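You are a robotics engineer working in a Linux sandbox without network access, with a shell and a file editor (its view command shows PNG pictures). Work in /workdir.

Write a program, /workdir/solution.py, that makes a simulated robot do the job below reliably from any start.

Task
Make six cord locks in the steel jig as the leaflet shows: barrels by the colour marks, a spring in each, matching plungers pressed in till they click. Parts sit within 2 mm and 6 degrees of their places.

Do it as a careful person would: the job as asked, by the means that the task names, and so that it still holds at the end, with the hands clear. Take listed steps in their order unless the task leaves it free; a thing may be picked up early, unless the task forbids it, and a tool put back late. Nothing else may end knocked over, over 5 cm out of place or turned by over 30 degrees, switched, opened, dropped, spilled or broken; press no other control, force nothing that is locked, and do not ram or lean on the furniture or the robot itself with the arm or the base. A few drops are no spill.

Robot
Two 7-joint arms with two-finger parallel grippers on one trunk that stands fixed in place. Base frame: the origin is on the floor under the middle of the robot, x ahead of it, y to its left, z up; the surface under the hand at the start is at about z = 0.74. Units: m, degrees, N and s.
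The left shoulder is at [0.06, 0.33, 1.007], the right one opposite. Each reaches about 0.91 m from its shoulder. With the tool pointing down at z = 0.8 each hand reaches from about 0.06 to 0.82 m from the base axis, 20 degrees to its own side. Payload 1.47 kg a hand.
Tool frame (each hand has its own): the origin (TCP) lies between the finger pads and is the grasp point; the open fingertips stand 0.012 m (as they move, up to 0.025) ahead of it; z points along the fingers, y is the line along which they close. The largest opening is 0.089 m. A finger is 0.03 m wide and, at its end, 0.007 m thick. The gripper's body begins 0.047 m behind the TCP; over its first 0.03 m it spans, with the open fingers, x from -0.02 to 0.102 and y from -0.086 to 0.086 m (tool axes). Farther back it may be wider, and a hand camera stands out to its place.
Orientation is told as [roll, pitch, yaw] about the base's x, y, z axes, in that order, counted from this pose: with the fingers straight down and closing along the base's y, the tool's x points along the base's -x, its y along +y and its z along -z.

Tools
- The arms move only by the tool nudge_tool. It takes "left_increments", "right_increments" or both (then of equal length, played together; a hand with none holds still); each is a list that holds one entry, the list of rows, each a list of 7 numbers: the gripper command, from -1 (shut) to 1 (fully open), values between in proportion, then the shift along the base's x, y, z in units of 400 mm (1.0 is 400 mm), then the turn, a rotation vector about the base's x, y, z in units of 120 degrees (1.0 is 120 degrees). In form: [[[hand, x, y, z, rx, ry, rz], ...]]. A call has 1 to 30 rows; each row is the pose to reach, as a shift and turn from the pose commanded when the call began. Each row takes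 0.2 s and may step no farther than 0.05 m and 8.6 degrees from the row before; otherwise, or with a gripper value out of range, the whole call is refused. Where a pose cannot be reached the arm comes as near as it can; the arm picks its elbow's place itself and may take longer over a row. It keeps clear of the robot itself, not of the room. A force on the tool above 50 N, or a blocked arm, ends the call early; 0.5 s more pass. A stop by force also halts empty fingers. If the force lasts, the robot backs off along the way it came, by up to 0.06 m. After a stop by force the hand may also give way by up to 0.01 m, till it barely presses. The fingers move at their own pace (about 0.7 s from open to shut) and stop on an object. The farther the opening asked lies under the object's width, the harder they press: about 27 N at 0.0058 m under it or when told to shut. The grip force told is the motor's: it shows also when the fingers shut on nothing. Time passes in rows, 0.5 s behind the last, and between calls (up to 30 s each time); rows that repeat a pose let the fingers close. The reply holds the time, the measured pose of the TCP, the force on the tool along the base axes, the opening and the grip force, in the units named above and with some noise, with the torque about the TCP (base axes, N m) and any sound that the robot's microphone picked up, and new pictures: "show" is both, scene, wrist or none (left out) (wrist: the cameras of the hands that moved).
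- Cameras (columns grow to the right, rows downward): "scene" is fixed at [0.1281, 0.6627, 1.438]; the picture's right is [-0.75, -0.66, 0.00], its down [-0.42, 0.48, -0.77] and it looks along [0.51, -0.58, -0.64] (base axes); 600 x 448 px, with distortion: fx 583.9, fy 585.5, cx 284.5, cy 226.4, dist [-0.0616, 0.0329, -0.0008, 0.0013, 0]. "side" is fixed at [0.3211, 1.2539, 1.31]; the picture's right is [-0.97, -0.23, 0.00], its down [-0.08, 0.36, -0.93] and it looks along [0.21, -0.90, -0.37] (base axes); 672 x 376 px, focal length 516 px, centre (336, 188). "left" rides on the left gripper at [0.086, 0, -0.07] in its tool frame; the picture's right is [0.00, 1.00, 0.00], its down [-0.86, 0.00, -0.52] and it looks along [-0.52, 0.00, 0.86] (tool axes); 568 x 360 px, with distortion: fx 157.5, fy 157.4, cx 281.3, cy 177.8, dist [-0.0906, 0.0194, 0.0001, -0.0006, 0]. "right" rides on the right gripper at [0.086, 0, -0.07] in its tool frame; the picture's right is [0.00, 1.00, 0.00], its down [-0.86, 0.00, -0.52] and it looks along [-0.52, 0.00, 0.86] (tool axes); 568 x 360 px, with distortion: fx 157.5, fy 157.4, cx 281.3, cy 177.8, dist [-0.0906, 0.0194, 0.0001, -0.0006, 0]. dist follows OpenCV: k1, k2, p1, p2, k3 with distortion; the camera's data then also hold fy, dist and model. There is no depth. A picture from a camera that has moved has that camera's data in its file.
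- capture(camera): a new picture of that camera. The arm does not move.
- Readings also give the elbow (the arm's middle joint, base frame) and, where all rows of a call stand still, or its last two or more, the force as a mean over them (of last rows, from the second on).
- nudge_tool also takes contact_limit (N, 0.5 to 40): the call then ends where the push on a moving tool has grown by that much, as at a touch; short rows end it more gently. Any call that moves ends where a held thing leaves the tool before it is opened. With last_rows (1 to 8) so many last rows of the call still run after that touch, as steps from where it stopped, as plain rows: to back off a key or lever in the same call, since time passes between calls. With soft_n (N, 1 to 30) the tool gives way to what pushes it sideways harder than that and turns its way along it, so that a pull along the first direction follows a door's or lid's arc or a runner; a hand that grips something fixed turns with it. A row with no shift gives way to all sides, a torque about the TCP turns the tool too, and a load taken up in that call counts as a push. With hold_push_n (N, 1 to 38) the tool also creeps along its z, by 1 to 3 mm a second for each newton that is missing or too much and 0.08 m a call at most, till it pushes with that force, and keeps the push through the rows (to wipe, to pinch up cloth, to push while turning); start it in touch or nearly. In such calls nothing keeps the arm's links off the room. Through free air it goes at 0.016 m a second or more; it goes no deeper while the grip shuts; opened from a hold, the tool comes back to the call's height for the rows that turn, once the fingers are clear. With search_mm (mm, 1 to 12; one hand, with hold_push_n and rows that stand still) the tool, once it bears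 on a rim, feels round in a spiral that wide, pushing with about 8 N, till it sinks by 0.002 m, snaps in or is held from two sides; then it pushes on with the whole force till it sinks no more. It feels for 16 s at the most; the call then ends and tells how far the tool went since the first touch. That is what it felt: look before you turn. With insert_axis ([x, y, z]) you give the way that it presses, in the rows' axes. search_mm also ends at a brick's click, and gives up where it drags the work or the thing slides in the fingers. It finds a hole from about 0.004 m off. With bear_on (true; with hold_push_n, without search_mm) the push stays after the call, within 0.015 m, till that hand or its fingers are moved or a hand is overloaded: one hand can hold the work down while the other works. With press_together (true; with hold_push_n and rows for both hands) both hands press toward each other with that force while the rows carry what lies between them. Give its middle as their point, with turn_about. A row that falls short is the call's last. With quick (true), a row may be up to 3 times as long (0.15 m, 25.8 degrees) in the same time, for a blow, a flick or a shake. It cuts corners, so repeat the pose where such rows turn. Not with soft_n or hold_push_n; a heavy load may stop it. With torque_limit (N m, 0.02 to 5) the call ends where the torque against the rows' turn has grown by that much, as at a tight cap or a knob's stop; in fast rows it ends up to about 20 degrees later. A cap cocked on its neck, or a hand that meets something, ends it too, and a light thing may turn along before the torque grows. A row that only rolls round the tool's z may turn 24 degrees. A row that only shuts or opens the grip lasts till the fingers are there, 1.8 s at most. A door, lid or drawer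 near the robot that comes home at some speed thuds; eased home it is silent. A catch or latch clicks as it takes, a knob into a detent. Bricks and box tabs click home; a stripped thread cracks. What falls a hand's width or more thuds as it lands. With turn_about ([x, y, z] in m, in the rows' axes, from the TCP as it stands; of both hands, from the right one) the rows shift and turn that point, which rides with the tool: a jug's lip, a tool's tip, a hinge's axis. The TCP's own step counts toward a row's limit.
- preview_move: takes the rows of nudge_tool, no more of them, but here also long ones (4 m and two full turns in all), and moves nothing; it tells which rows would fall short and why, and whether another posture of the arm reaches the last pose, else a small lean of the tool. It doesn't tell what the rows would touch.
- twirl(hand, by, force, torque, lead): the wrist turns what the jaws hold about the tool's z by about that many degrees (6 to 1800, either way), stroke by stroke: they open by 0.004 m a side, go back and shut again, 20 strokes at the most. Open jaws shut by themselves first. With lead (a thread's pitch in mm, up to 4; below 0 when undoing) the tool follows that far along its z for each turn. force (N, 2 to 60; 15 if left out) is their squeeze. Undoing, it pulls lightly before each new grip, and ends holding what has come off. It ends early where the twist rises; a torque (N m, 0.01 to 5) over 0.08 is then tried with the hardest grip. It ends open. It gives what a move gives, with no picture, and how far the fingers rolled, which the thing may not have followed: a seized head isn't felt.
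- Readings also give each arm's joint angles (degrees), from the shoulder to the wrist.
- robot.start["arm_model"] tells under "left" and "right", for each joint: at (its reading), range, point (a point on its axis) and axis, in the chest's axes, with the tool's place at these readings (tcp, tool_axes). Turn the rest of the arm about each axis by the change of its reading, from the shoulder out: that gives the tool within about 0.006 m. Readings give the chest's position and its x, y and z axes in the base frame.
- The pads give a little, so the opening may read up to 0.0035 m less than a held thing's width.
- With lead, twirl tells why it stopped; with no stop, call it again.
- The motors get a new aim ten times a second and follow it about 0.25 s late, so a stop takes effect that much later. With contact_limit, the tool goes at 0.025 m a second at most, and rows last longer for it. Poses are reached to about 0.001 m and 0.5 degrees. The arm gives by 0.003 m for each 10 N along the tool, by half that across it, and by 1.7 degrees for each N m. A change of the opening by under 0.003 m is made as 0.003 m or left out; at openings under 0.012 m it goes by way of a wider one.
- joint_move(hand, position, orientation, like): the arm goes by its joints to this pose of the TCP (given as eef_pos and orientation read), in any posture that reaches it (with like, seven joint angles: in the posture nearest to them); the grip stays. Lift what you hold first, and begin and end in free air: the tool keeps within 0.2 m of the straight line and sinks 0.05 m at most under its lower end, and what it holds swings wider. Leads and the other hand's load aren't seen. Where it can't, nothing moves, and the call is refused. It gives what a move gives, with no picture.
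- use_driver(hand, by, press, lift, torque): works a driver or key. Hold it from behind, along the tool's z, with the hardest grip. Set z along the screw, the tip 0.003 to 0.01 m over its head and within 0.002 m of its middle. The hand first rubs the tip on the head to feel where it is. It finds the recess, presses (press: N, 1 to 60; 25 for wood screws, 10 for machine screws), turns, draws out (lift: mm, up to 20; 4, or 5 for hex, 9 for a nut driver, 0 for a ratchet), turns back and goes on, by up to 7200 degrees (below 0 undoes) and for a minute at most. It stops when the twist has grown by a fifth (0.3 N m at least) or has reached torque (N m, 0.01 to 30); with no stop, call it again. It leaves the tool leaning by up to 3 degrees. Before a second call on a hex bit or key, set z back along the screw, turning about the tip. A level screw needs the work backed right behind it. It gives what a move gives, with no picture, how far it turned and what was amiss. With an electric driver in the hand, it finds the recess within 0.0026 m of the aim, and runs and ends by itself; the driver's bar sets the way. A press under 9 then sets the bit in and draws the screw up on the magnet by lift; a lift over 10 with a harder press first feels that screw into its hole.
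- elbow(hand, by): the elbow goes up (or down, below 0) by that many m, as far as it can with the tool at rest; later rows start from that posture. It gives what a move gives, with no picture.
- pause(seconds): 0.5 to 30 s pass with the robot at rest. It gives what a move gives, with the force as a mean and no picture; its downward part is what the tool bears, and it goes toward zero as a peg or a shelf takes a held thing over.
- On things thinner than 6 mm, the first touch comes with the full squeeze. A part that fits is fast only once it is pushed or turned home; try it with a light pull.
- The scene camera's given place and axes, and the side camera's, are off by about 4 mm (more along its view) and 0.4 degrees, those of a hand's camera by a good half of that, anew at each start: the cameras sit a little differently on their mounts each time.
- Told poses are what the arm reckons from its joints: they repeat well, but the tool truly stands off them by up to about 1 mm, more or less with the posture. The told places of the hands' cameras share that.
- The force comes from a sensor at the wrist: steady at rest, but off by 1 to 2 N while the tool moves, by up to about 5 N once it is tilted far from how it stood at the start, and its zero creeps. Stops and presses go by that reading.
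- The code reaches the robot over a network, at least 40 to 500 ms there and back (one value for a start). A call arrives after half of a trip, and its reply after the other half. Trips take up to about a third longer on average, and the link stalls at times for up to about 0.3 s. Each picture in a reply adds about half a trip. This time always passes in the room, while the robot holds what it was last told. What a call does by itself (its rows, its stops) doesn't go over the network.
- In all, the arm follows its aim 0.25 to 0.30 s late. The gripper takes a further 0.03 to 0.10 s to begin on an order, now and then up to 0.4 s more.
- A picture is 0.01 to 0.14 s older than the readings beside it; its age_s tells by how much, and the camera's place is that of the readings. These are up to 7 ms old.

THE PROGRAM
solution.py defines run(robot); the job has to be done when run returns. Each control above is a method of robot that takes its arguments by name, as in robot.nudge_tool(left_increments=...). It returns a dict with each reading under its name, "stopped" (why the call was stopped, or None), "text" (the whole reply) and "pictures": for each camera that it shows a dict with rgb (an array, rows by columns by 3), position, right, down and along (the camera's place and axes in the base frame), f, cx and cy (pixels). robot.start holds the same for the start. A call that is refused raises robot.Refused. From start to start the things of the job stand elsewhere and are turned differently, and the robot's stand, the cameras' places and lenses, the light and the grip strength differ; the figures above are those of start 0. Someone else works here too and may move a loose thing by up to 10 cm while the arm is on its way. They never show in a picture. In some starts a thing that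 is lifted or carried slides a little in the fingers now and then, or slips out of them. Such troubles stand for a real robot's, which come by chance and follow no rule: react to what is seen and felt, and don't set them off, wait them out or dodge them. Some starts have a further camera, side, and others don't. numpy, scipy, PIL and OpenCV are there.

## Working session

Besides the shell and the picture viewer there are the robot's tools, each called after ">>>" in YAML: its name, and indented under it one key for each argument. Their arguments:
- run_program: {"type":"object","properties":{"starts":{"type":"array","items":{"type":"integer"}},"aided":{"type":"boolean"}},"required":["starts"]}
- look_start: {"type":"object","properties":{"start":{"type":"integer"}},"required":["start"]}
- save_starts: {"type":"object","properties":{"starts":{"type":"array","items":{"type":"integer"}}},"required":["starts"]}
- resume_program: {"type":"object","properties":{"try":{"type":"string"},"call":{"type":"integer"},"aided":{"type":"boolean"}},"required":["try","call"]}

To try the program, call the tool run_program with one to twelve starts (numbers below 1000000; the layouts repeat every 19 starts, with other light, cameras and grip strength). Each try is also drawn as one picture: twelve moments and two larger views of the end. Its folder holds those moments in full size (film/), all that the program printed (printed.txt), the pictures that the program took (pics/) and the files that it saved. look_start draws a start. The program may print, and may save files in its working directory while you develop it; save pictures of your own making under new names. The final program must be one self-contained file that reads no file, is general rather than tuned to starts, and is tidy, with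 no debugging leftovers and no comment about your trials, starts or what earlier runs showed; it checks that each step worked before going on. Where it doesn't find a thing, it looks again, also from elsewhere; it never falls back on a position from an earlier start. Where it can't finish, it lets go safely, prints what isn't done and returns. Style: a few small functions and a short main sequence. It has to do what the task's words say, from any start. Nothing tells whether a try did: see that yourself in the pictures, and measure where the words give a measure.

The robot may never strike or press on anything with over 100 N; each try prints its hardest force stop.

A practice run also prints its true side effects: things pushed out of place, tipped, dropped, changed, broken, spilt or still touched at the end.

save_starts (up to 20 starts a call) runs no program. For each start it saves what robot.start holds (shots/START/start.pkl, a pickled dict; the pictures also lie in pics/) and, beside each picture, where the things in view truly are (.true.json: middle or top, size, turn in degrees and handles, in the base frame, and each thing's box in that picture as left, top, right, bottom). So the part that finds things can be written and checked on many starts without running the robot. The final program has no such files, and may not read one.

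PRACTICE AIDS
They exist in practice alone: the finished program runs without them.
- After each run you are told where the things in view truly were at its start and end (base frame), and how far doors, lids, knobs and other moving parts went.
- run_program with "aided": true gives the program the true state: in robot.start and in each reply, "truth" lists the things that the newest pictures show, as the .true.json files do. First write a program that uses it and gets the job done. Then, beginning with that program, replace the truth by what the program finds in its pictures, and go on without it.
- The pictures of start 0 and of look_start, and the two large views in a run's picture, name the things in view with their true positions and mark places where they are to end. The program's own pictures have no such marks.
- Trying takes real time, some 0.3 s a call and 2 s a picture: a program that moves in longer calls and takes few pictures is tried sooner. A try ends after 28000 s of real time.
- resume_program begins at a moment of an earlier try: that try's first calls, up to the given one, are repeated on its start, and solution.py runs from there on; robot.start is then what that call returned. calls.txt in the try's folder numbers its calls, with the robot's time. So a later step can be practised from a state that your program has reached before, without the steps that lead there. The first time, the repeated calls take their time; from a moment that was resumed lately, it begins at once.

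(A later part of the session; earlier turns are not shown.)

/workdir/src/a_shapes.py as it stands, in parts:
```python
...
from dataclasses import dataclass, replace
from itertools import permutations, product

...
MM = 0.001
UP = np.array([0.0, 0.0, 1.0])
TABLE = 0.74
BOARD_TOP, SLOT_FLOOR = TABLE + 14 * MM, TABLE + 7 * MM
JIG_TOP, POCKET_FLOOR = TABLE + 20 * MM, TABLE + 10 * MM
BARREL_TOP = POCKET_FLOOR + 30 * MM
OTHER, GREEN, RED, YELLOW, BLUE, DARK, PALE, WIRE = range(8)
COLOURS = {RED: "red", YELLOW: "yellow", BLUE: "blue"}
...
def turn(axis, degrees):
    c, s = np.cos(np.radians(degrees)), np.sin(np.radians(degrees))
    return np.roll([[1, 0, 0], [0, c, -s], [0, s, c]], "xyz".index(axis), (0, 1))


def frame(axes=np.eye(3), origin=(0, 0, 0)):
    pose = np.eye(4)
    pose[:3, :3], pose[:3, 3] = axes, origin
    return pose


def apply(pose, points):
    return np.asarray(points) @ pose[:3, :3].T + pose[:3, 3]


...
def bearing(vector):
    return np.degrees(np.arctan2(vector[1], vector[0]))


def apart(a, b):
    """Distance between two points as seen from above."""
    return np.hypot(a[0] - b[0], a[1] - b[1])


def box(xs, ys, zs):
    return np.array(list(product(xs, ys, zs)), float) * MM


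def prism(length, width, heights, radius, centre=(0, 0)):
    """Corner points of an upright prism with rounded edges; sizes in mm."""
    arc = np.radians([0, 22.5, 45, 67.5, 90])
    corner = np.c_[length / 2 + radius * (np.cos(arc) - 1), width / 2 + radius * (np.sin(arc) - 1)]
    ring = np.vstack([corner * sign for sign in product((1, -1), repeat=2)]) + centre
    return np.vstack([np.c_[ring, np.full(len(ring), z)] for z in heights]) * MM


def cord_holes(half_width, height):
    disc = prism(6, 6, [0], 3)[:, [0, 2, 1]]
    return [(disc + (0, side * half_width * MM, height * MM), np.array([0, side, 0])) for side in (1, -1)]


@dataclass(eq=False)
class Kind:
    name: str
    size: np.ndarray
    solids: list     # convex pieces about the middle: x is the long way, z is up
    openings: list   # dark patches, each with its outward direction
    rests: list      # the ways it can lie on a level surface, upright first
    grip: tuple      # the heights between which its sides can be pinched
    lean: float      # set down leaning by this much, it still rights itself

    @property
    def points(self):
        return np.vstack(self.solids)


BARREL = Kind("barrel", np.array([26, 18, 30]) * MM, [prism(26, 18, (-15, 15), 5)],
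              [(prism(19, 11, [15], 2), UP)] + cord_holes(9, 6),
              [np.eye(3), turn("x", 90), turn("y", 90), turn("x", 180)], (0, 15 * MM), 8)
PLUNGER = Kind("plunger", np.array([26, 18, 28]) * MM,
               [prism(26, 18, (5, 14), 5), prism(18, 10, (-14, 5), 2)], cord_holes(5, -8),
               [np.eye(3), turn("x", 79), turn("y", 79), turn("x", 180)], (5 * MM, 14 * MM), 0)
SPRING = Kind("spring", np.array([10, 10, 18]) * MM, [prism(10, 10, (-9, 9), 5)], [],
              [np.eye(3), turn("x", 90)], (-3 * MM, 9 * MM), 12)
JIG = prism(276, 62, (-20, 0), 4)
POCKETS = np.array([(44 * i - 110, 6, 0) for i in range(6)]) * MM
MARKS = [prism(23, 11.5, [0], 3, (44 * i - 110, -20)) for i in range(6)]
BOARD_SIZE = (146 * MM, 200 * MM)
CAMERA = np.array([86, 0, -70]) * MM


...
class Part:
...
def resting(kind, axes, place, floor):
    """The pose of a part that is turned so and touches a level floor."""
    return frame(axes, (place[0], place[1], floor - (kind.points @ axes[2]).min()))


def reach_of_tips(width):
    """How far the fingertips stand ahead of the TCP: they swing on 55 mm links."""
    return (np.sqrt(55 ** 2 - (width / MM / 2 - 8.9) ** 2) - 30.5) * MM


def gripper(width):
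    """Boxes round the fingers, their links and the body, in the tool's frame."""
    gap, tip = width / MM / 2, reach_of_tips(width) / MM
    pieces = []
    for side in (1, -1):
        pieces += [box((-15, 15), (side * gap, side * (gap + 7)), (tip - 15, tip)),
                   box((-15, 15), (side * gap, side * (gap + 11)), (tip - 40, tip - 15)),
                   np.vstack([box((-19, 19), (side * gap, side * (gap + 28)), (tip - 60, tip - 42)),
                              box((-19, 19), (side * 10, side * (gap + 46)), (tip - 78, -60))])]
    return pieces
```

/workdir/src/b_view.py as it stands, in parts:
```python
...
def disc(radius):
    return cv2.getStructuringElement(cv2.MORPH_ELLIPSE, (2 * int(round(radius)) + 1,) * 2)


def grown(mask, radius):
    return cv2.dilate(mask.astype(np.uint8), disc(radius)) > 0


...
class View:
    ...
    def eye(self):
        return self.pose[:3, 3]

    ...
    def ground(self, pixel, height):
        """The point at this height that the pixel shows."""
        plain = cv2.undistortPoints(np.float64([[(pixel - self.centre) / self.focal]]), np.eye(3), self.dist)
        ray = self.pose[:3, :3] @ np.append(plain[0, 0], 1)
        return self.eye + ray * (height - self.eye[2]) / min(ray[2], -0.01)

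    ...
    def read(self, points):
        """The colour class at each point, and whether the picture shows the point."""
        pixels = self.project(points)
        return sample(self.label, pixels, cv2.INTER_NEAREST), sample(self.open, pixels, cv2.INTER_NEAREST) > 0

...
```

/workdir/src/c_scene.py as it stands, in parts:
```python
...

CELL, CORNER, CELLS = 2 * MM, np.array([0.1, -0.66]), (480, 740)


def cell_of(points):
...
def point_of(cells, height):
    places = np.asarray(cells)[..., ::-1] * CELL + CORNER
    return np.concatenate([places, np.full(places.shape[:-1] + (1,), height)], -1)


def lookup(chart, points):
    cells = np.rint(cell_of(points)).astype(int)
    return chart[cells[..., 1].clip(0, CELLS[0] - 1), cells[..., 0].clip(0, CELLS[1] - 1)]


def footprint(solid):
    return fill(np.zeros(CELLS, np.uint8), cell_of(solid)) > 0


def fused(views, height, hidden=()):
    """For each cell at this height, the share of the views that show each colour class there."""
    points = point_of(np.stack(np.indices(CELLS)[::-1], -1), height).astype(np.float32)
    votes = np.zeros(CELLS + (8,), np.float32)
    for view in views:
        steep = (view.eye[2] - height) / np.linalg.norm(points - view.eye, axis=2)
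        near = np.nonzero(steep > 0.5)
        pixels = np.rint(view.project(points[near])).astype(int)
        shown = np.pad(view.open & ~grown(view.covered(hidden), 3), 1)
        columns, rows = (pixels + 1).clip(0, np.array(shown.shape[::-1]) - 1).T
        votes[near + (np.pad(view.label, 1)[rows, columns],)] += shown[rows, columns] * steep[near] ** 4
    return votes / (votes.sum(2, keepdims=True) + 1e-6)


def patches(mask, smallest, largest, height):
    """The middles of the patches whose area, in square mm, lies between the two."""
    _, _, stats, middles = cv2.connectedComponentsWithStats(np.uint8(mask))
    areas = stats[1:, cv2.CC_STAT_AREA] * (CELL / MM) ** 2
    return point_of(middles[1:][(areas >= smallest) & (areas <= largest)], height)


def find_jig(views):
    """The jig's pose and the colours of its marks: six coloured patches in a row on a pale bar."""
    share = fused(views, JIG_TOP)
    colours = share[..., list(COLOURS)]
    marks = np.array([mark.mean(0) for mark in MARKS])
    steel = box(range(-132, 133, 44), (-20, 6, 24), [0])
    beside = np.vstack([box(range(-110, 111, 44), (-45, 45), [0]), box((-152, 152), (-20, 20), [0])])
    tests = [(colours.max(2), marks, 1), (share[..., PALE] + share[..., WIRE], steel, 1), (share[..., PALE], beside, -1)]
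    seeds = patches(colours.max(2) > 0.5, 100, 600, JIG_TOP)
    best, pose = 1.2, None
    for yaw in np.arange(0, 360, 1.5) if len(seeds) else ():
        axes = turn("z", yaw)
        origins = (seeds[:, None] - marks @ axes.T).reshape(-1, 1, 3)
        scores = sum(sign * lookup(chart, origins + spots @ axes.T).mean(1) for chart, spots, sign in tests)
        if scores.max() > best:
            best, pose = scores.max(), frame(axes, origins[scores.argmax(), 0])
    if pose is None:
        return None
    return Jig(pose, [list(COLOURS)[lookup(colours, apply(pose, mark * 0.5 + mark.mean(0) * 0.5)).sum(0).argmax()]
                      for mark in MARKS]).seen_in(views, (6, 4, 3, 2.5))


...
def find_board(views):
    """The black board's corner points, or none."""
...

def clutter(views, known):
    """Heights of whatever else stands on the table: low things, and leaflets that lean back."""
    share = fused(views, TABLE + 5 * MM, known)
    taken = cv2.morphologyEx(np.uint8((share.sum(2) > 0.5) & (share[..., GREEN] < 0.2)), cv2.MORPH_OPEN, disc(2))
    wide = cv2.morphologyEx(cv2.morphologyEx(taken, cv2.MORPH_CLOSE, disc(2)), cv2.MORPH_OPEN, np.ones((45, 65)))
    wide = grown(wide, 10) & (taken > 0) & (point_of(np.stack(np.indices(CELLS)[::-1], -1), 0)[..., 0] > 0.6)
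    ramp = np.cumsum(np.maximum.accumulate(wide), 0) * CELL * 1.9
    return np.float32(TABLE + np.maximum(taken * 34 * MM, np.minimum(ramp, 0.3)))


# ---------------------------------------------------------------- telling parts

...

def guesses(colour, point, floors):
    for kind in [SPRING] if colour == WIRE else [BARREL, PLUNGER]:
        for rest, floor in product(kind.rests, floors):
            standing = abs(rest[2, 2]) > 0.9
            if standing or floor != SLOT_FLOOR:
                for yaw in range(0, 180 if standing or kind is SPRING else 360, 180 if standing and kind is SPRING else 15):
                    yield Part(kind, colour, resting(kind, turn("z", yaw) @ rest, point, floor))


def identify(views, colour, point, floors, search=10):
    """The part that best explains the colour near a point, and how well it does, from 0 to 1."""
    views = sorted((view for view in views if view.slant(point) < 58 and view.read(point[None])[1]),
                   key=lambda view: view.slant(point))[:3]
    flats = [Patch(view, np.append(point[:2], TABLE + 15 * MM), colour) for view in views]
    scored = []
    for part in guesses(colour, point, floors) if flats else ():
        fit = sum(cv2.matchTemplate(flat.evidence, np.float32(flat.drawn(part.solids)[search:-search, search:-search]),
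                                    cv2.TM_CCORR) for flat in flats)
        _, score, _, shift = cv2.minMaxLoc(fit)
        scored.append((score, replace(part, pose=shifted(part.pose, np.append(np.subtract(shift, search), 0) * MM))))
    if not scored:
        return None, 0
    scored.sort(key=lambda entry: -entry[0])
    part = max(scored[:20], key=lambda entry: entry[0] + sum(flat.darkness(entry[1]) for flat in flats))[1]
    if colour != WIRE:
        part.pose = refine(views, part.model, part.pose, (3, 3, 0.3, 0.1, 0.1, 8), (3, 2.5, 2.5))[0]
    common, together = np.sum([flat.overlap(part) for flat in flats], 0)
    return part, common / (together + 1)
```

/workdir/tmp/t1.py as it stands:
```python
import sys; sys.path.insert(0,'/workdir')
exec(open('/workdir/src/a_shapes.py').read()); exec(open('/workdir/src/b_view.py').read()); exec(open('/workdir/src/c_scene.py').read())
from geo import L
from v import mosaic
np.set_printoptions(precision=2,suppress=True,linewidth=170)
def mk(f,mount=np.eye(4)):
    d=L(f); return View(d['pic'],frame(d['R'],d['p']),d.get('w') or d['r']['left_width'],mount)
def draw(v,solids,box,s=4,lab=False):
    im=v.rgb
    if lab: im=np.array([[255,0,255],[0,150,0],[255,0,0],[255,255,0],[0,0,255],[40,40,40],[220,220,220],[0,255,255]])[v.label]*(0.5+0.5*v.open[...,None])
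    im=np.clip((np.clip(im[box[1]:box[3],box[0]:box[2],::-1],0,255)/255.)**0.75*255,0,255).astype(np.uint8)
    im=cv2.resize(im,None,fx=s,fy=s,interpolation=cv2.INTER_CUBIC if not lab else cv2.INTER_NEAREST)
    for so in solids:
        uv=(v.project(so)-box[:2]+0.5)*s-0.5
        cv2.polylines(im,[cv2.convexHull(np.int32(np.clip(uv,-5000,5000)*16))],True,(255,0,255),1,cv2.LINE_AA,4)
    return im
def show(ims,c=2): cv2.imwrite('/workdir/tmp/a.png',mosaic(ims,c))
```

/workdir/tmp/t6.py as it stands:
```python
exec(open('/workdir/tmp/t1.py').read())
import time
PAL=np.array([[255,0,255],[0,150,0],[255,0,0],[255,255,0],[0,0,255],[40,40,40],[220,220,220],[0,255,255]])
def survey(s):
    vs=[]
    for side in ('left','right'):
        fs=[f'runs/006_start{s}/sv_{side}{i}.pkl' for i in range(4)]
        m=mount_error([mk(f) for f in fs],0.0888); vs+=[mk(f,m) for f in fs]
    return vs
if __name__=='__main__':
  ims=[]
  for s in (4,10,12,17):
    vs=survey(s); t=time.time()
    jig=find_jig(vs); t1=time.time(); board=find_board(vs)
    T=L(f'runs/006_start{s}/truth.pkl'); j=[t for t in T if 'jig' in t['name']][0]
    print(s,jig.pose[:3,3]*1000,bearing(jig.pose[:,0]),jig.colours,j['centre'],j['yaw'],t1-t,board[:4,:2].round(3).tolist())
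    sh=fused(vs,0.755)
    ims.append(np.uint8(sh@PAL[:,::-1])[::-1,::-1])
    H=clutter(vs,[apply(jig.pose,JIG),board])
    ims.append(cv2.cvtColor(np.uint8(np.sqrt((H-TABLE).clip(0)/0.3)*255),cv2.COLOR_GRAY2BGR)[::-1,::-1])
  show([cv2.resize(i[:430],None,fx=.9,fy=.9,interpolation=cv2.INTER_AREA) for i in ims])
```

View /workdir/tmp/a.png

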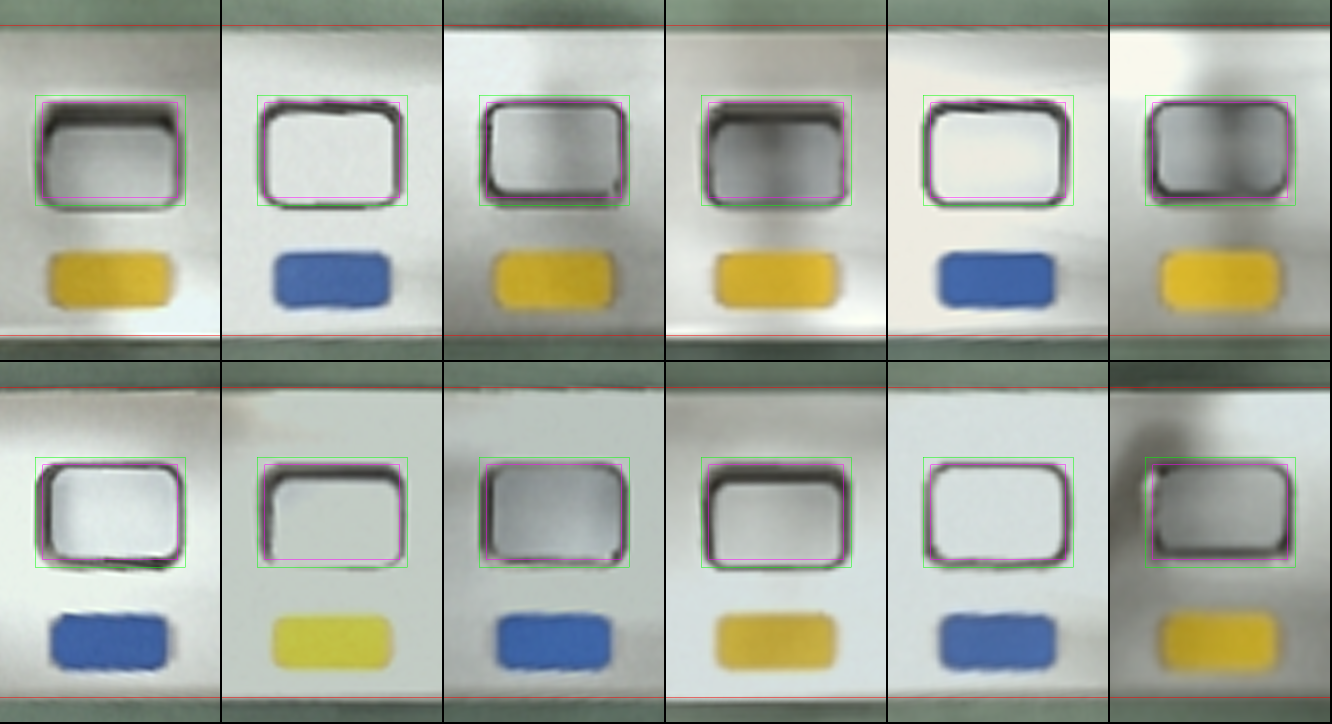

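```bash
cd /workdir; python3 - <<'E'
a=open('src/a_shapes.py').read()
a=a.replace("(44 * i - 110, -20)","(44 * i - 110, -19)")
old=a[a.index("@dataclass(eq=False)\nclass Kind:"):a.index("JIG = prism")]
new='''@dataclass(eq=False)
class Kind:
    name: str
    solids: list     # convex pieces about the middle: x is the long way, z is up
    openings: list   # dark patches, each with its outward direction
    rests: list      # the ways it can lie on a level surface, upright first
    grip: float      # the height over its middle at which it is pinched
    depth: float     # how far below that the fingers may reach
    lean: float      # set down leaning by this much, it still rights itself
    seat: float      # the height of its middle when it is let go in the jig

    @property
    def points(self):
        return np.vstack(self.solids)


BARREL = Kind("barrel", [prism(26, 18, (-15, 15), 5)], [(prism(19, 11, [15], 2), UP)] + cord_holes(9, 6),
              [np.eye(3), turn("x", 90), turn("y", 90), turn("x", 180)], 7 * MM, 9 * MM, 8, BARREL_TOP - 15 * MM)
SPRING = Kind("spring", [prism(10, 10, (-9, 9), 5)], [],
              [np.eye(3), turn("x", 90)], 4.5 * MM, 5 * MM, 10, BARREL_TOP + 2.5 * MM)
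PLUNGER = Kind("plunger", [prism(26, 18, (5, 14), 5), prism(18, 10, (-14, 5), 2)], cord_holes(5, -8),
               [np.eye(3), turn("x", 79), turn("y", 79), turn("x", 180)], 9.5 * MM, 9 * MM, 0, BARREL_TOP + 6 * MM)
STAGES = [BARREL, SPRING, PLUNGER]
'''
a=a.replace(old,new)
old=a[a.index("def gripper(width):"):]
new='''@lru_cache(64)
def fingers(width):
    """Boxes round the fingers and their links, in the tool's frame."""
    gap, tip = width / MM / 2, reach_of_tips(width) / MM
    pieces = []
    for side in (1, -1):
        pieces += [lattice((-15, 15), (side * gap, side * (gap + 7)), (tip - 17, tip), 4),
                   lattice((-15, 15), (side * gap, side * (gap + 11)), (tip - 40, tip - 17), 7),
                   np.vstack([lattice((-19, 19), (side * gap, side * (gap + 28)), (tip - 60, tip - 42), 12),
                              lattice((-19, 19), (side * 10, side * (gap + 46)), (tip - 78, -60), 12)])]
    return pieces


def tool_pose(aim):
    """An aim is x, y, z, the heading of the camera's side, and the fingers' tilt toward that heading."""
    return frame(turn("z", aim[3]) @ turn("y", -aim[4]) @ np.diag([1, -1, -1]), aim[:3])


def raised(aim, height):
    return aim + (0, 0, height, 0, 0)


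def wrapped(angle, period=360):
    return (angle + period / 2) % period - period / 2
'''
a=a.replace(old,new)
a=a.replace('''def prism(length''','''def lattice(xs, ys, zs, pitch):
    return box(*(np.linspace(low, high, int(abs(high - low) / pitch) + 2) for low, high in (xs, ys, zs)))


def prism(length''')
a=a.replace("CAMERA = np.array([86, 0, -70]) * MM",'''CAMERA = np.array([86, 0, -70]) * MM
BODY = np.vstack([lattice((15, 104), (-28, 28), (-90, -47), 15), lattice((-42, 42), (-42, 42), (-200, -77), 22)])''')
a=a.replace("from itertools import permutations, product","from functools import lru_cache\nfrom itertools import product")
open('src/a_shapes.py','w').write(a)
b=open('src/b_view.py').read()
b=b.replace("gripper(width)","fingers(width)")
open('src/b_view.py','w').write(b)
c=open('src/c_scene.py').read()
old=c[c.index("def clutter("):c.index("# ---------------------------------------------------------------- telling parts")]
new='''def clutter(views, known):
    """Heights of whatever else stands on the table: low things, and leaflets that lean back."""
    share = fused(views, TABLE + 5 * MM, known)
    taken = cv2.morphologyEx(np.uint8((share.sum(2) > 0.5) & (share[..., GREEN] < 0.2)), cv2.MORPH_OPEN, disc(2))
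    pale = taken & (share[..., PALE] + share[..., WIRE] > 0.4) & (point_of(CELL_GRID, 0)[..., 0] > 0.71)
    paper = cv2.morphologyEx(cv2.morphologyEx(pale, cv2.MORPH_CLOSE, disc(3)), cv2.MORPH_OPEN, np.ones((5, 25)))
    ramp = np.cumsum(np.maximum.accumulate(paper), 0) * CELL * 1.9
    return np.float32(TABLE + np.maximum(taken * 34 * MM, np.minimum(ramp, 0.3)))


'''
c=c.replace(old,new)
c=c.replace("points = point_of(np.stack(np.indices(CELLS)[::-1], -1), height).astype","points = point_of(CELL_GRID, height).astype")
c=c.replace("(480, 740)\n","(480, 740)\nCELL_GRID = np.stack(np.indices(CELLS)[::-1], -1)\n")
c=c.replace("box(range(-132, 133, 44), (-20, 6, 24), [0])","box(range(-132, 133, 44), (-19, 6, 24), [0])")
old=c[c.index("def guesses("):c.index("def identify(")]
new='''def guesses(colour, point, floors):
    """Every way in which a part of this colour can rest at the point."""
    for kind, floor in product([SPRING] if colour == WIRE else [BARREL, PLUNGER], floors):
        sunk = floor in (SLOT_FLOOR, POCKET_FLOOR)
        if sunk and (kind is BARREL) != (floor == POCKET_FLOOR):
            continue
        for rest in kind.rests[:1] if sunk else kind.rests:
            standing = abs(rest[2, 2]) > 0.9
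            period = (15 if standing else 180) if kind is SPRING else (180 if standing else 360)
            for yaw in range(0, period, 15):
                yield Part(kind, colour, resting(kind, turn("z", yaw) @ rest, point, floor))


'''
c=c.replace(old,new)
c+='''

def convincing(part, quality):
    return part is not None and quality > (0.4 if part.kind is SPRING else 0.62)


def find_parts(views, floors_at, hidden):
    """All loose parts that the views show."""
    shares = [(height, fused(views, height, hidden)) for height in (TABLE + 6 * MM, TABLE + 17 * MM, TABLE + 28 * MM)]
    found = []
    for colour, (height, share) in product([*COLOURS, WIRE], shares):
        least, most, level = (12, 400, 0.4) if colour == WIRE else (100, 2000, 0.6)
        for point in patches(share[..., colour] > level, least, most, height):
            if not any(part.colour == colour and apart(part.place, point) < 9 * MM for part, _ in found):
                part, quality = identify(views, colour, point, floors_at(point))
                if convincing(part, quality):
                    found.append((part, quality))
    parts = []
    for part, _ in sorted(found, key=lambda entry: (entry[0].kind is SPRING, -entry[1])):
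        if all(apart(part.place, other.place) > 12 * MM for other in parts):
            parts.append(part)
    return parts
'''
open('src/c_scene.py','w').write(c)
E
cat > tmp/t8.py <<'E'
__name__='x'
exec(open('/workdir/tmp/t6.py').read())
for s in (4,10,12,17):
    vs=survey(s); jig=find_jig(vs); board=find_board(vs)
    T=L(f'runs/006_start{s}/truth.pkl')
    fb,fj=footprint(board),footprint(apply(jig.pose,JIG))
    fb=~grown(~fb,3)
    def floors(p): return (SLOT_FLOOR,BOARD_TOP) if lookup(fb,p) else (JIG_TOP,POCKET_FLOOR) if lookup(fj,p) else (TABLE,)
    log=[]
    _i=identify
    def identify(*a,**k):
        r=_i(*a,**k); log.append(r); return r
    t=time.time(); P=find_parts(vs,floors,[apply(jig.pose,m) for m in MARKS]); identify=_i
    print(s,len(P),'time',round(time.time()-t,1),'cands',len(log))
    for p,q in log:
        if p is None: continue
        tt=min(T,key=lambda t:apart(t['centre'],p.place)); d=(p.place-tt['centre'])*1000
        ok=np.linalg.norm(d)<12
        if p in P or q>0.3: print('  ','+' if p in P else '-',p.kind.name,p.colour,(p.place*1000).round(),'up',round(p.pose[2,2],1),'q',round(q,2),(tt['name'][:3],tt['name'][-6:],tt['tilt'],d.round(1),round(wrapped(bearing(p.pose[:,0])-tt['yaw'],180))) if ok else '')
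E
python3 tmp/t8.py | sed 's/np.float64//g; s/array//g'
```

```text
4 22 time 17.1 cands 140
   + barrel 2 [440. 272. 755.] up 1.0 q 0.82 ('red', 'barrel', 0, ([-0.5, -0.2, -0.4]), 3)
   + barrel 2 [742. 334. 755.] up 1.0 q 0.88 ('red', 'barrel', 0, ([-0.4,  0.5, -0.2]), -2)
   + plunger 2 [ 760. -106.  748.] up 0.2 q 0.86 
   + plunger 2 [ 787. -169.  748.] up 0.2 q 0.88 ('red', 'lunger', 79, ([-0. ,  0.3, -0.3]), -1)
   + barrel 2 [ 887. -549.  753.] up -0.0 q 0.68 
   - plunger 2 [ 882. -545.  752.] up 0.2 q 0.61 
   - plunger 2 [ 760. -106.  748.] up 0.2 q 0.84 
   - plunger 2 [ 791. -174.  748.] up 0.2 q 0.7 ('red', 'lunger', 79, ([ 3.6, -4.9, -0. ]), -73)
   - plunger 2 [ 875. -535.  754.] up 1.0 q 0.44 
   - plunger 2 [881.  16. 754.] up 1.0 q 0.31 
   + plunger 3 [ 672. -153.  761.] up 1.0 q 0.87 
   + barrel 3 [682. 398. 755.] up 1.0 q 0.88 ('yel', 'barrel', 0, ([-0.1,  0.6, -0.2]), -3)
   + barrel 3 [735. 437. 755.] up 1.0 q 0.88 ('yel', 'barrel', 0, ([-0.1,  0. , -0.2]), -3)
   + plunger 3 [ 874. -276.  748.] up 0.2 q 0.9 ('yel', 'lunger', 79, ([-1.4,  1.2, -0.3]), -2)
   - plunger 3 [ 867. -276.  748.] up 0.2 q 0.7 ('yel', 'lunger', 79, ([-8.1,  0.9, -0.2]), 68)
   + plunger 4 [ 567. -302.  747.] up 0.2 q 0.87 
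   + barrel 4 [609. 220. 755.] up 1.0 q 0.85 ('blu', 'barrel', 0, ([ 0.5,  0.2, -0.2]), -5)
   + plunger 4 [672. -97. 761.] up 1.0 q 0.84 ('blu', 'lunger', 0, ([ 0.1, -0.1, -0.3]), 1)
   + barrel 4 [682. 463. 755.] up 1.0 q 0.86 ('blu', 'barrel', 0, ([-0. ,  0.2, -0.2]), 4)
   + spring 7 [428. -11. 749.] up 1.0 q 0.57 ('lar', 'spring', 0, ([0.4, 2. , 0. ]), -12)
   + spring 7 [507. -94. 749.] up 1.0 q 0.74 ('lar', 'spring', 0, ([ 1. , -0.1,  0. ]), 37)
   + spring 7 [ 519. -240.  749.] up 1.0 q 0.7 ('lar', 'spring', 0, ([-0.2,  1.2,  0. ]), -80)
   - spring 7 [ 517. -129.  749.] up 1.0 q 0.72 ('lar', 'spring', 0, ([-0.3,  1.3,  0. ]), 56)
   - spring 7 [535. 123. 769.] up 1.0 q 0.3 
   - spring 7 [621.  35. 765.] up 0.0 q 0.36 
   - spring 7 [ 617. -424.  749.] up 1.0 q 0.38 
   - spring 7 [ 618. -170.  756.] up 1.0 q 0.6 ('lar', 'spring', 0, ([-0.2, -0.4,  0. ]), -60)
   - spring 7 [ 642. -419.  749.] up 1.0 q 0.45 
   + spring 7 [ 657. -286.  749.] up 1.0 q 0.7 ('lar', 'spring', 0, ([-1. ,  1.2,  0. ]), 17)
   + spring 7 [904. -28. 749.] up 1.0 q 0.68 
   - spring 7 [910.  45. 745.] up 0.0 q 0.32 
   + spring 7 [910. 118. 745.] up 0.0 q 0.43 
   - spring 7 [573. 568. 745.] up 0.0 q 0.34 
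   - spring 7 [592. 567. 745.] up 0.0 q 0.36 
   - spring 7 [621.  35. 765.] up 0.0 q 0.37 
   - spring 7 [ 616. -425.  749.] up 1.0 q 0.38 
   - spring 7 [898. -29. 749.] up 1.0 q 0.33 
   - spring 7 [ 517. -136.  745.] up 0.0 q 0.4 ('lar', 'spring', 0, ([ 0. , -6.2, -4. ]), 56)
   + spring 7 [ 517. -129.  749.] up 1.0 q 0.72 ('lar', 'spring', 0, ([0.4, 1.5, 0. ]), 56)
   - spring 7 [577. 567. 745.] up 0.0 q 0.38 
   - spring 7 [593. 566. 745.] up 0.0 q 0.35 
   - spring 7 [ 617. -425.  749.] up 1.0 q 0.38 
   - spring 7 [627.  40. 765.] up 0.0 q 0.3 
   - spring 7 [ 632. -425.  745.] up 0.0 q 0.44 
   + spring 7 [ 618. -164.  759.] up 0.0 q 0.81 ('lar', 'spring', 0, ([0.5, 6.1, 3. ]), -75)
   + spring 7 [ 640. -418.  749.] up 1.0 q 0.6 
10 29 time 9.6 cands 145
   + barrel 2 [506. 284. 755.] up 1.0 q 0.85 ('red', 'barrel', 0, ([ 0.3,  0.4, -0.1]), -4)
   + barrel 2 [536. 330. 755.] up 1.0 q 0.84 ('red', 'barrel', 0, ([ 0.7, -0.2, -0.1]), 3)
   + plunger 2 [749. 105. 748.] up 0.2 q 0.87 
   - plunger 2 [853.  40. 748.] up 0.2 q 0.84 ('red', 'lunger', 79, ([0.6, 0.6, 0.2]), 1)
   - barrel 2 [ 889. -453.  753.] up 0.0 q 0.63 
   + barrel 2 [ 889. -453.  753.] up -0.0 q 0.64 
   - plunger 2 [749. 106. 748.] up 0.2 q 0.86 
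   + plunger 2 [852.  39. 748.] up 0.2 q 0.85 ('red', 'lunger', 79, ([-0.1, -0. ,  0. ]), -5)
   - barrel 2 [ 882. -446.  753.] up -0.0 q 0.49 
   + barrel 3 [626. 417. 755.] up 1.0 q 0.86 ('yel', 'barrel', 0, ([ 0.6, -0. , -0. ]), -3)
   + plunger 3 [672. -55. 761.] up 1.0 q 0.82 
   + barrel 3 [706. 352. 755.] up 1.0 q 0.89 ('yel', 'barrel', 0, ([ 0.9, -0.2, -0.1]), -3)
   - plunger 3 [ 800. -125.  748.] up 0.2 q 0.87 ('yel', 'lunger', 79, ([ 1.5, -0.1, -0.3]), -2)
   + plunger 3 [632. 402. 754.] up 1.0 q 0.63 
   - plunger 3 [704. 363. 752.] up 0.2 q 0.68 ('yel', 'barrel', 0, ([-1.3, 10.6, -3.2]), -2)
   + plunger 3 [ 800. -125.  748.] up 0.2 q 0.87 ('yel', 'lunger', 79, ([ 1.4, -0.1, -0.3]), -2)
   + barrel 4 [662. 541. 755.] up 1.0 q 0.87 ('blu', 'barrel', 0, ([ 0.9, -0.9, -0.1]), 5)
   + plunger 4 [663.  91. 748.] up 0.2 q 0.88 ('blu', 'lunger', 79, ([ 0.7,  0.2, -0.2]), 0)
   + plunger 4 [ 672. -114.  761.] up 1.0 q 0.85 
   + barrel 4 [802. 384. 755.] up 1.0 q 0.9 ('blu', 'barrel', 0, ([-0.1,  0.3, -0.2]), 2)
   - plunger 4 [664.  75. 748.] up 0.2 q 0.55 
   + spring 7 [ 214. -160.  745.] up 0.0 q 0.63 
   + spring 7 [ 215. -357.  749.] up 1.0 q 0.52 
   + spring 7 [ 241. -382.  745.] up 0.0 q 0.64 
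   + spring 7 [ 281. -485.  749.] up 1.0 q 0.53 
   + spring 7 [469. -17. 749.] up 1.0 q 0.75 ('lar', 'spring', 0, ([ 0. , -0.5,  0. ]), 10)
   + spring 7 [508. 117. 749.] up 1.0 q 0.74 ('lar', 'spring', 0, ([-0.7,  0.2,  0. ]), -55)
   - spring 7 [ 543. -120.  749.] up 1.0 q 0.8 ('lar', 'spring', 0, ([0. , 0.3, 0. ]), -55)
   + spring 7 [ 606. -606.  745.] up 0.0 q 0.55 
   - spring 7 [619. -70. 756.] up 1.0 q 0.72 ('lar', 'spring', 0, ([1. , 0.7, 0. ]), -60)
   + spring 7 [618. -70. 756.] up 1.0 q 0.72 ('lar', 'spring', 0, ([0.5, 0.5, 0. ]), -60)
   + spring 7 [619. -39. 756.] up 1.0 q 0.72 ('lar', 'spring', 0, ([1., 1., 0.]), -10)
   + spring 7 [ 641. -321.  749.] up 1.0 q 0.45 
   + spring 7 [669. 125. 749.] up 1.0 q 0.75 ('lar', 'spring', 0, ([ 0.8, -0.4,  0. ]), 45)
   + spring 7 [ 909. -461.  745.] up 0.0 q 0.6 
   - spring 7 [ 242. -382.  745.] up 0.0 q 0.62 
   - spring 7 [509. 114. 749.] up 1.0 q 0.62 ('lar', 'spring', 0, ([-0.1, -3.3,  0. ]), -55)
   - spring 7 [ 610. -596.  745.] up 0.0 q 0.47 
   - spring 7 [669. 122. 749.] up 1.0 q 0.64 ('lar', 'spring', 0, ([ 1. , -2.7,  0. ]), 45)
   - spring 7 [ 252. -382.  749.] up 1.0 q 0.36 
   - spring 7 [509. 113. 749.] up 1.0 q 0.54 ('lar', 'spring', 0, ([-0.4, -4.4,  0. ]), -55)
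   + spring 7 [ 543. -120.  749.] up 1.0 q 0.81 ('lar', 'spring', 0, ([0.2, 0.3, 0. ]), -55)
   + spring 7 [ 614. -262.  749.] up 1.0 q 0.41 
   + spring 7 [ 617. -151.  759.] up 0.0 q 0.69 
   - spring 7 [649. 166. 765.] up 0.0 q 0.32 
   - spring 7 [667. 118. 745.] up 0.0 q 0.39 ('lar', 'spring', 0, ([-1.5, -7.3, -4. ]), 30)
   - spring 7 [723. 158. 765.] up 0.0 q 0.34 
   - spring 7 [735. 157. 765.] up 0.0 q 0.34 
12 23 time 14.3 cands 178
   + barrel 2 [464. 433. 755.] up 1.0 q 0.84 ('red', 'barrel', 0, ([-0.6,  0.5, -0.2]), 3)
   + plunger 2 [689. 168. 748.] up 0.2 q 0.84 
   + barrel 2 [712. 441. 755.] up 1.0 q 0.85 ('red', 'barrel', 0, ([ 0.4,  0.5, -0.2]), 7)
   + plunger 2 [756. -66. 748.] up 0.2 q 0.85 ('red', 'lunger', 79, ([-0.6,  1.2, -0.2]), 1)
   - plunger 2 [ 780. -439.  752.] up 0.2 q 0.47 
   - plunger 2 [ 779. -439.  752.] up 0.2 q 0.48 
   - plunger 2 [ 784. -418.  752.] up 0.2 q 0.55 
   + barrel 3 [397. 455. 755.] up 1.0 q 0.83 ('yel', 'barrel', 0, ([ 0.2,  0.4, -0.2]), 0)
   + barrel 3 [699. 535. 755.] up 1.0 q 0.85 ('yel', 'barrel', 0, ([ 0.1, -2.2, -0. ]), -16)
   + plunger 3 [715. -44. 748.] up 0.2 q 0.87 ('yel', 'lunger', 79, ([-0.2,  0.7, -0.2]), -2)
   + plunger 3 [571. -54. 761.] up 1.0 q 0.84 
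   + barrel 4 [656. 419. 755.] up 1.0 q 0.81 ('blu', 'barrel', 0, ([-0.1, -0. , -0.1]), 4)
   + plunger 4 [ 672. -100.  748.] up 0.2 q 0.85 
   + barrel 4 [713. 371. 755.] up 1.0 q 0.9 ('blu', 'barrel', 0, ([-0. ,  0.3, -0.2]), 2)
   + plunger 4 [572.   4. 761.] up 1.0 q 0.84 ('blu', 'lunger', 0, ([-0.4,  1.1, -0.2]), 4)
   + spring 7 [407.  96. 749.] up 1.0 q 0.81 ('lar', 'spring', 0, ([-0.4,  0.2,  0. ]), -37)
   + spring 7 [460.  76. 749.] up 1.0 q 0.8 ('lar', 'spring', 0, ([-0.7,  0.9,  0. ]), -90)
   + spring 7 [ 473. -103.  745.] up 0.0 q 0.51 ('lar', 'spring', 90, ([-1.3, -0.7,  0. ]), -15)
   + spring 7 [ 517. -101.  756.] up 1.0 q 0.71 ('lar', 'spring', 0, ([-1.1,  0.5,  0. ]), 70)
   + spring 7 [517. -70. 756.] up 1.0 q 0.73 ('lar', 'spring', 0, ([-0.7,  0.2,  0. ]), -60)
   + spring 7 [517. -39. 756.] up 1.0 q 0.7 ('lar', 'spring', 0, ([-0.6, -0.1,  0. ]), -10)
   + spring 7 [ 525. -607.  745.] up 0.0 q 0.41 
   + spring 7 [622. 302. 769.] up 1.0 q 0.4 
   + spring 7 [771. 807. 749.] up 1.0 q 0.59 
   - spring 7 [ 772. -553.  745.] up 0.0 q 0.68 
   - spring 7 [ 773. -557.  745.] up 0.0 q 0.61 
   - spring 7 [795. 302. 749.] up 1.0 q 0.31 
   - spring 7 [ 799. -466.  745.] up 0.0 q 0.3 
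   - spring 7 [ 523. -594.  749.] up 1.0 q 0.3 
   - spring 7 [578. 207. 765.] up 0.0 q 0.31 
   + spring 7 [ 772. -552.  745.] up 0.0 q 0.7 
   - spring 7 [ 798. -466.  745.] up 0.0 q 0.31 
   - spring 7 [407.  94. 749.] up 1.0 q 0.71 ('lar', 'spring', 0, ([-0.2, -2. ,  0. ]), -37)
   - spring 7 [407.  97. 749.] up 1.0 q 0.78 ('lar', 'spring', 0, ([0.1, 1.2, 0. ]), -37)
   - spring 7 [460.  75. 749.] up 1.0 q 0.8 ('lar', 'spring', 0, ([-0.6,  0.2,  0. ]), -90)
   - spring 7 [460.  78. 749.] up 1.0 q 0.71 ('lar', 'spring', 0, ([-1.1,  2.8,  0. ]), -90)
   - spring 7 [548. 675. 749.] up 1.0 q 0.35 
   - spring 7 [579. 207. 765.] up 0.0 q 0.32 
   - spring 7 [585. 214. 749.] up 1.0 q 0.33 
   - spring 7 [622. 303. 769.] up 1.0 q 0.4 
   + spring 7 [ 770. -536.  749.] up 1.0 q 0.46 
   - spring 7 [769. 795. 749.] up 1.0 q 0.32 
17 23 time 14.9 cands 156
   + barrel 2 [526. 210. 755.] up 1.0 q 0.82 ('red', 'barrel', 0, ([-0.8, -0.4, -0.2]), -5)
   + barrel 2 [571. 362. 755.] up 1.0 q 0.86 ('red', 'barrel', 0, ([-1. , -1. , -0.3]), 7)
   + plunger 2 [ 706. -229.  748.] up 0.2 q 0.83 ('red', 'lunger', 79, ([-0.5,  1.4, -0.2]), -1)
   + plunger 2 [ 718. -128.  748.] up 0.2 q 0.83 
   - plunger 2 [568. 368. 752.] up 0.2 q 0.6 ('red', 'barrel', 0, ([-3.8,  5. , -3.2]), 78)
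   - plunger 2 [ 718. -128.  748.] up 0.2 q 0.83 
   + barrel 3 [622. 412. 755.] up 1.0 q 0.87 ('yel', 'barrel', 0, ([ 0.2, -0.8, -0.1]), -1)
   + plunger 3 [ 622. -204.  761.] up 1.0 q 0.86 
   - plunger 3 [ 662. -350.  748.] up 0.2 q 0.87 ('yel', 'lunger', 79, ([ 0. ,  1. , -0.3]), -3)
   + barrel 3 [684. 233. 755.] up 1.0 q 0.86 ('yel', 'barrel', 0, ([-0. , -0.6, -0.1]), 0)
   - plunger 3 [905. -41. 754.] up 1.0 q 0.34 
   + plunger 3 [627. 399. 754.] up 1.0 q 0.62 
   + plunger 3 [ 662. -350.  748.] up 0.2 q 0.87 ('yel', 'lunger', 79, ([-0.1,  1.1, -0.3]), -3)
   + plunger 4 [ 622. -262.  761.] up 1.0 q 0.85 
   + barrel 4 [685. 409. 755.] up 1.0 q 0.84 ('blu', 'barrel', 0, ([-0.1,  0.6, -0.1]), 1)
   + barrel 4 [740. 229. 755.] up 1.0 q 0.86 ('blu', 'barrel', 0, ([-0.5, -0.2, -0.3]), -5)
   + plunger 4 [ 622. -146.  761.] up 1.0 q 0.84 ('blu', 'lunger', 0, ([-0. ,  0.6,  0. ]), 0)
   + spring 7 [450. -81. 749.] up 1.0 q 0.6 ('lar', 'spring', 0, ([0. , 1.3, 0. ]), 15)
   + spring 7 [ 542. -316.  745.] up 0.0 q 0.55 ('lar', 'spring', 90, ([1. , 2.8, 0. ]), -9)
   - spring 7 [ 542. -310.  745.] up 0.0 q 0.4 ('lar', 'spring', 90, ([1.5, 9. , 0. ]), -9)
   + spring 7 [ 568. -250.  756.] up 1.0 q 0.64 ('lar', 'spring', 0, ([-0.2,  0.5,  0. ]), 70)
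   + spring 7 [ 568. -189.  756.] up 1.0 q 0.64 ('lar', 'spring', 0, ([0.4, 0.2, 0. ]), -10)
   + spring 7 [604. -76. 749.] up 1.0 q 0.72 ('lar', 'spring', 0, ([-0.7,  0.9,  0. ]), 24)
   - spring 7 [614.   8. 765.] up 0.0 q 0.35 
   - spring 7 [906. 138. 749.] up 1.0 q 0.34 
   + spring 7 [911. 167. 745.] up 0.0 q 0.48 
   + spring 7 [891. 188. 745.] up 0.0 q 0.51 
   + spring 7 [452. -18. 749.] up 1.0 q 0.59 ('lar', 'spring', 0, ([-1.,  1.,  0.]), -31)
   - spring 7 [ 543. -308.  745.] up 0.0 q 0.37 ('lar', 'spring', 90, ([ 1.6, 10.6,  0. ]), -9)
   + spring 7 [ 576. -482.  745.] up 0.0 q 0.4 
   - spring 7 [ 583. -476.  745.] up 0.0 q 0.31 
   - spring 7 [630.  18. 765.] up 0.0 q 0.33 
   - spring 7 [605. -76. 749.] up 1.0 q 0.7 ('lar', 'spring', 0, ([0.5, 1. , 0. ]), 24)
   - spring 7 [689.  55. 765.] up 0.0 q 0.3 
   - spring 7 [879.  74. 745.] up 0.0 q 0.35 
   - spring 7 [888. 161. 745.] up 0.0 q 0.44 
   - spring 7 [ 542. -316.  745.] up 0.0 q 0.55 ('lar', 'spring', 90, ([0.5, 3.4, 0. ]), -9)
   - spring 7 [ 543. -306.  745.] up 0.0 q 0.33 
   - spring 7 [ 567. -186.  756.] up 1.0 q 0.45 ('lar', 'spring', 0, ([-0.7,  2.8,  0. ]), -10)
   - spring 7 [631.  18. 765.] up 0.0 q 0.34 
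   - spring 7 [605. -76. 749.] up 1.0 q 0.71 ('lar', 'spring', 0, ([0.4, 1.4, 0. ]), 24)
   - spring 7 [689.  55. 765.] up 0.0 q 0.38 
   - spring 7 [702.  66. 765.] up 0.0 q 0.31 
   + spring 7 [887. 157. 745.] up 0.0 q 0.45 
   - spring 7 [888. 161. 745.] up 0.0 q 0.42 
```

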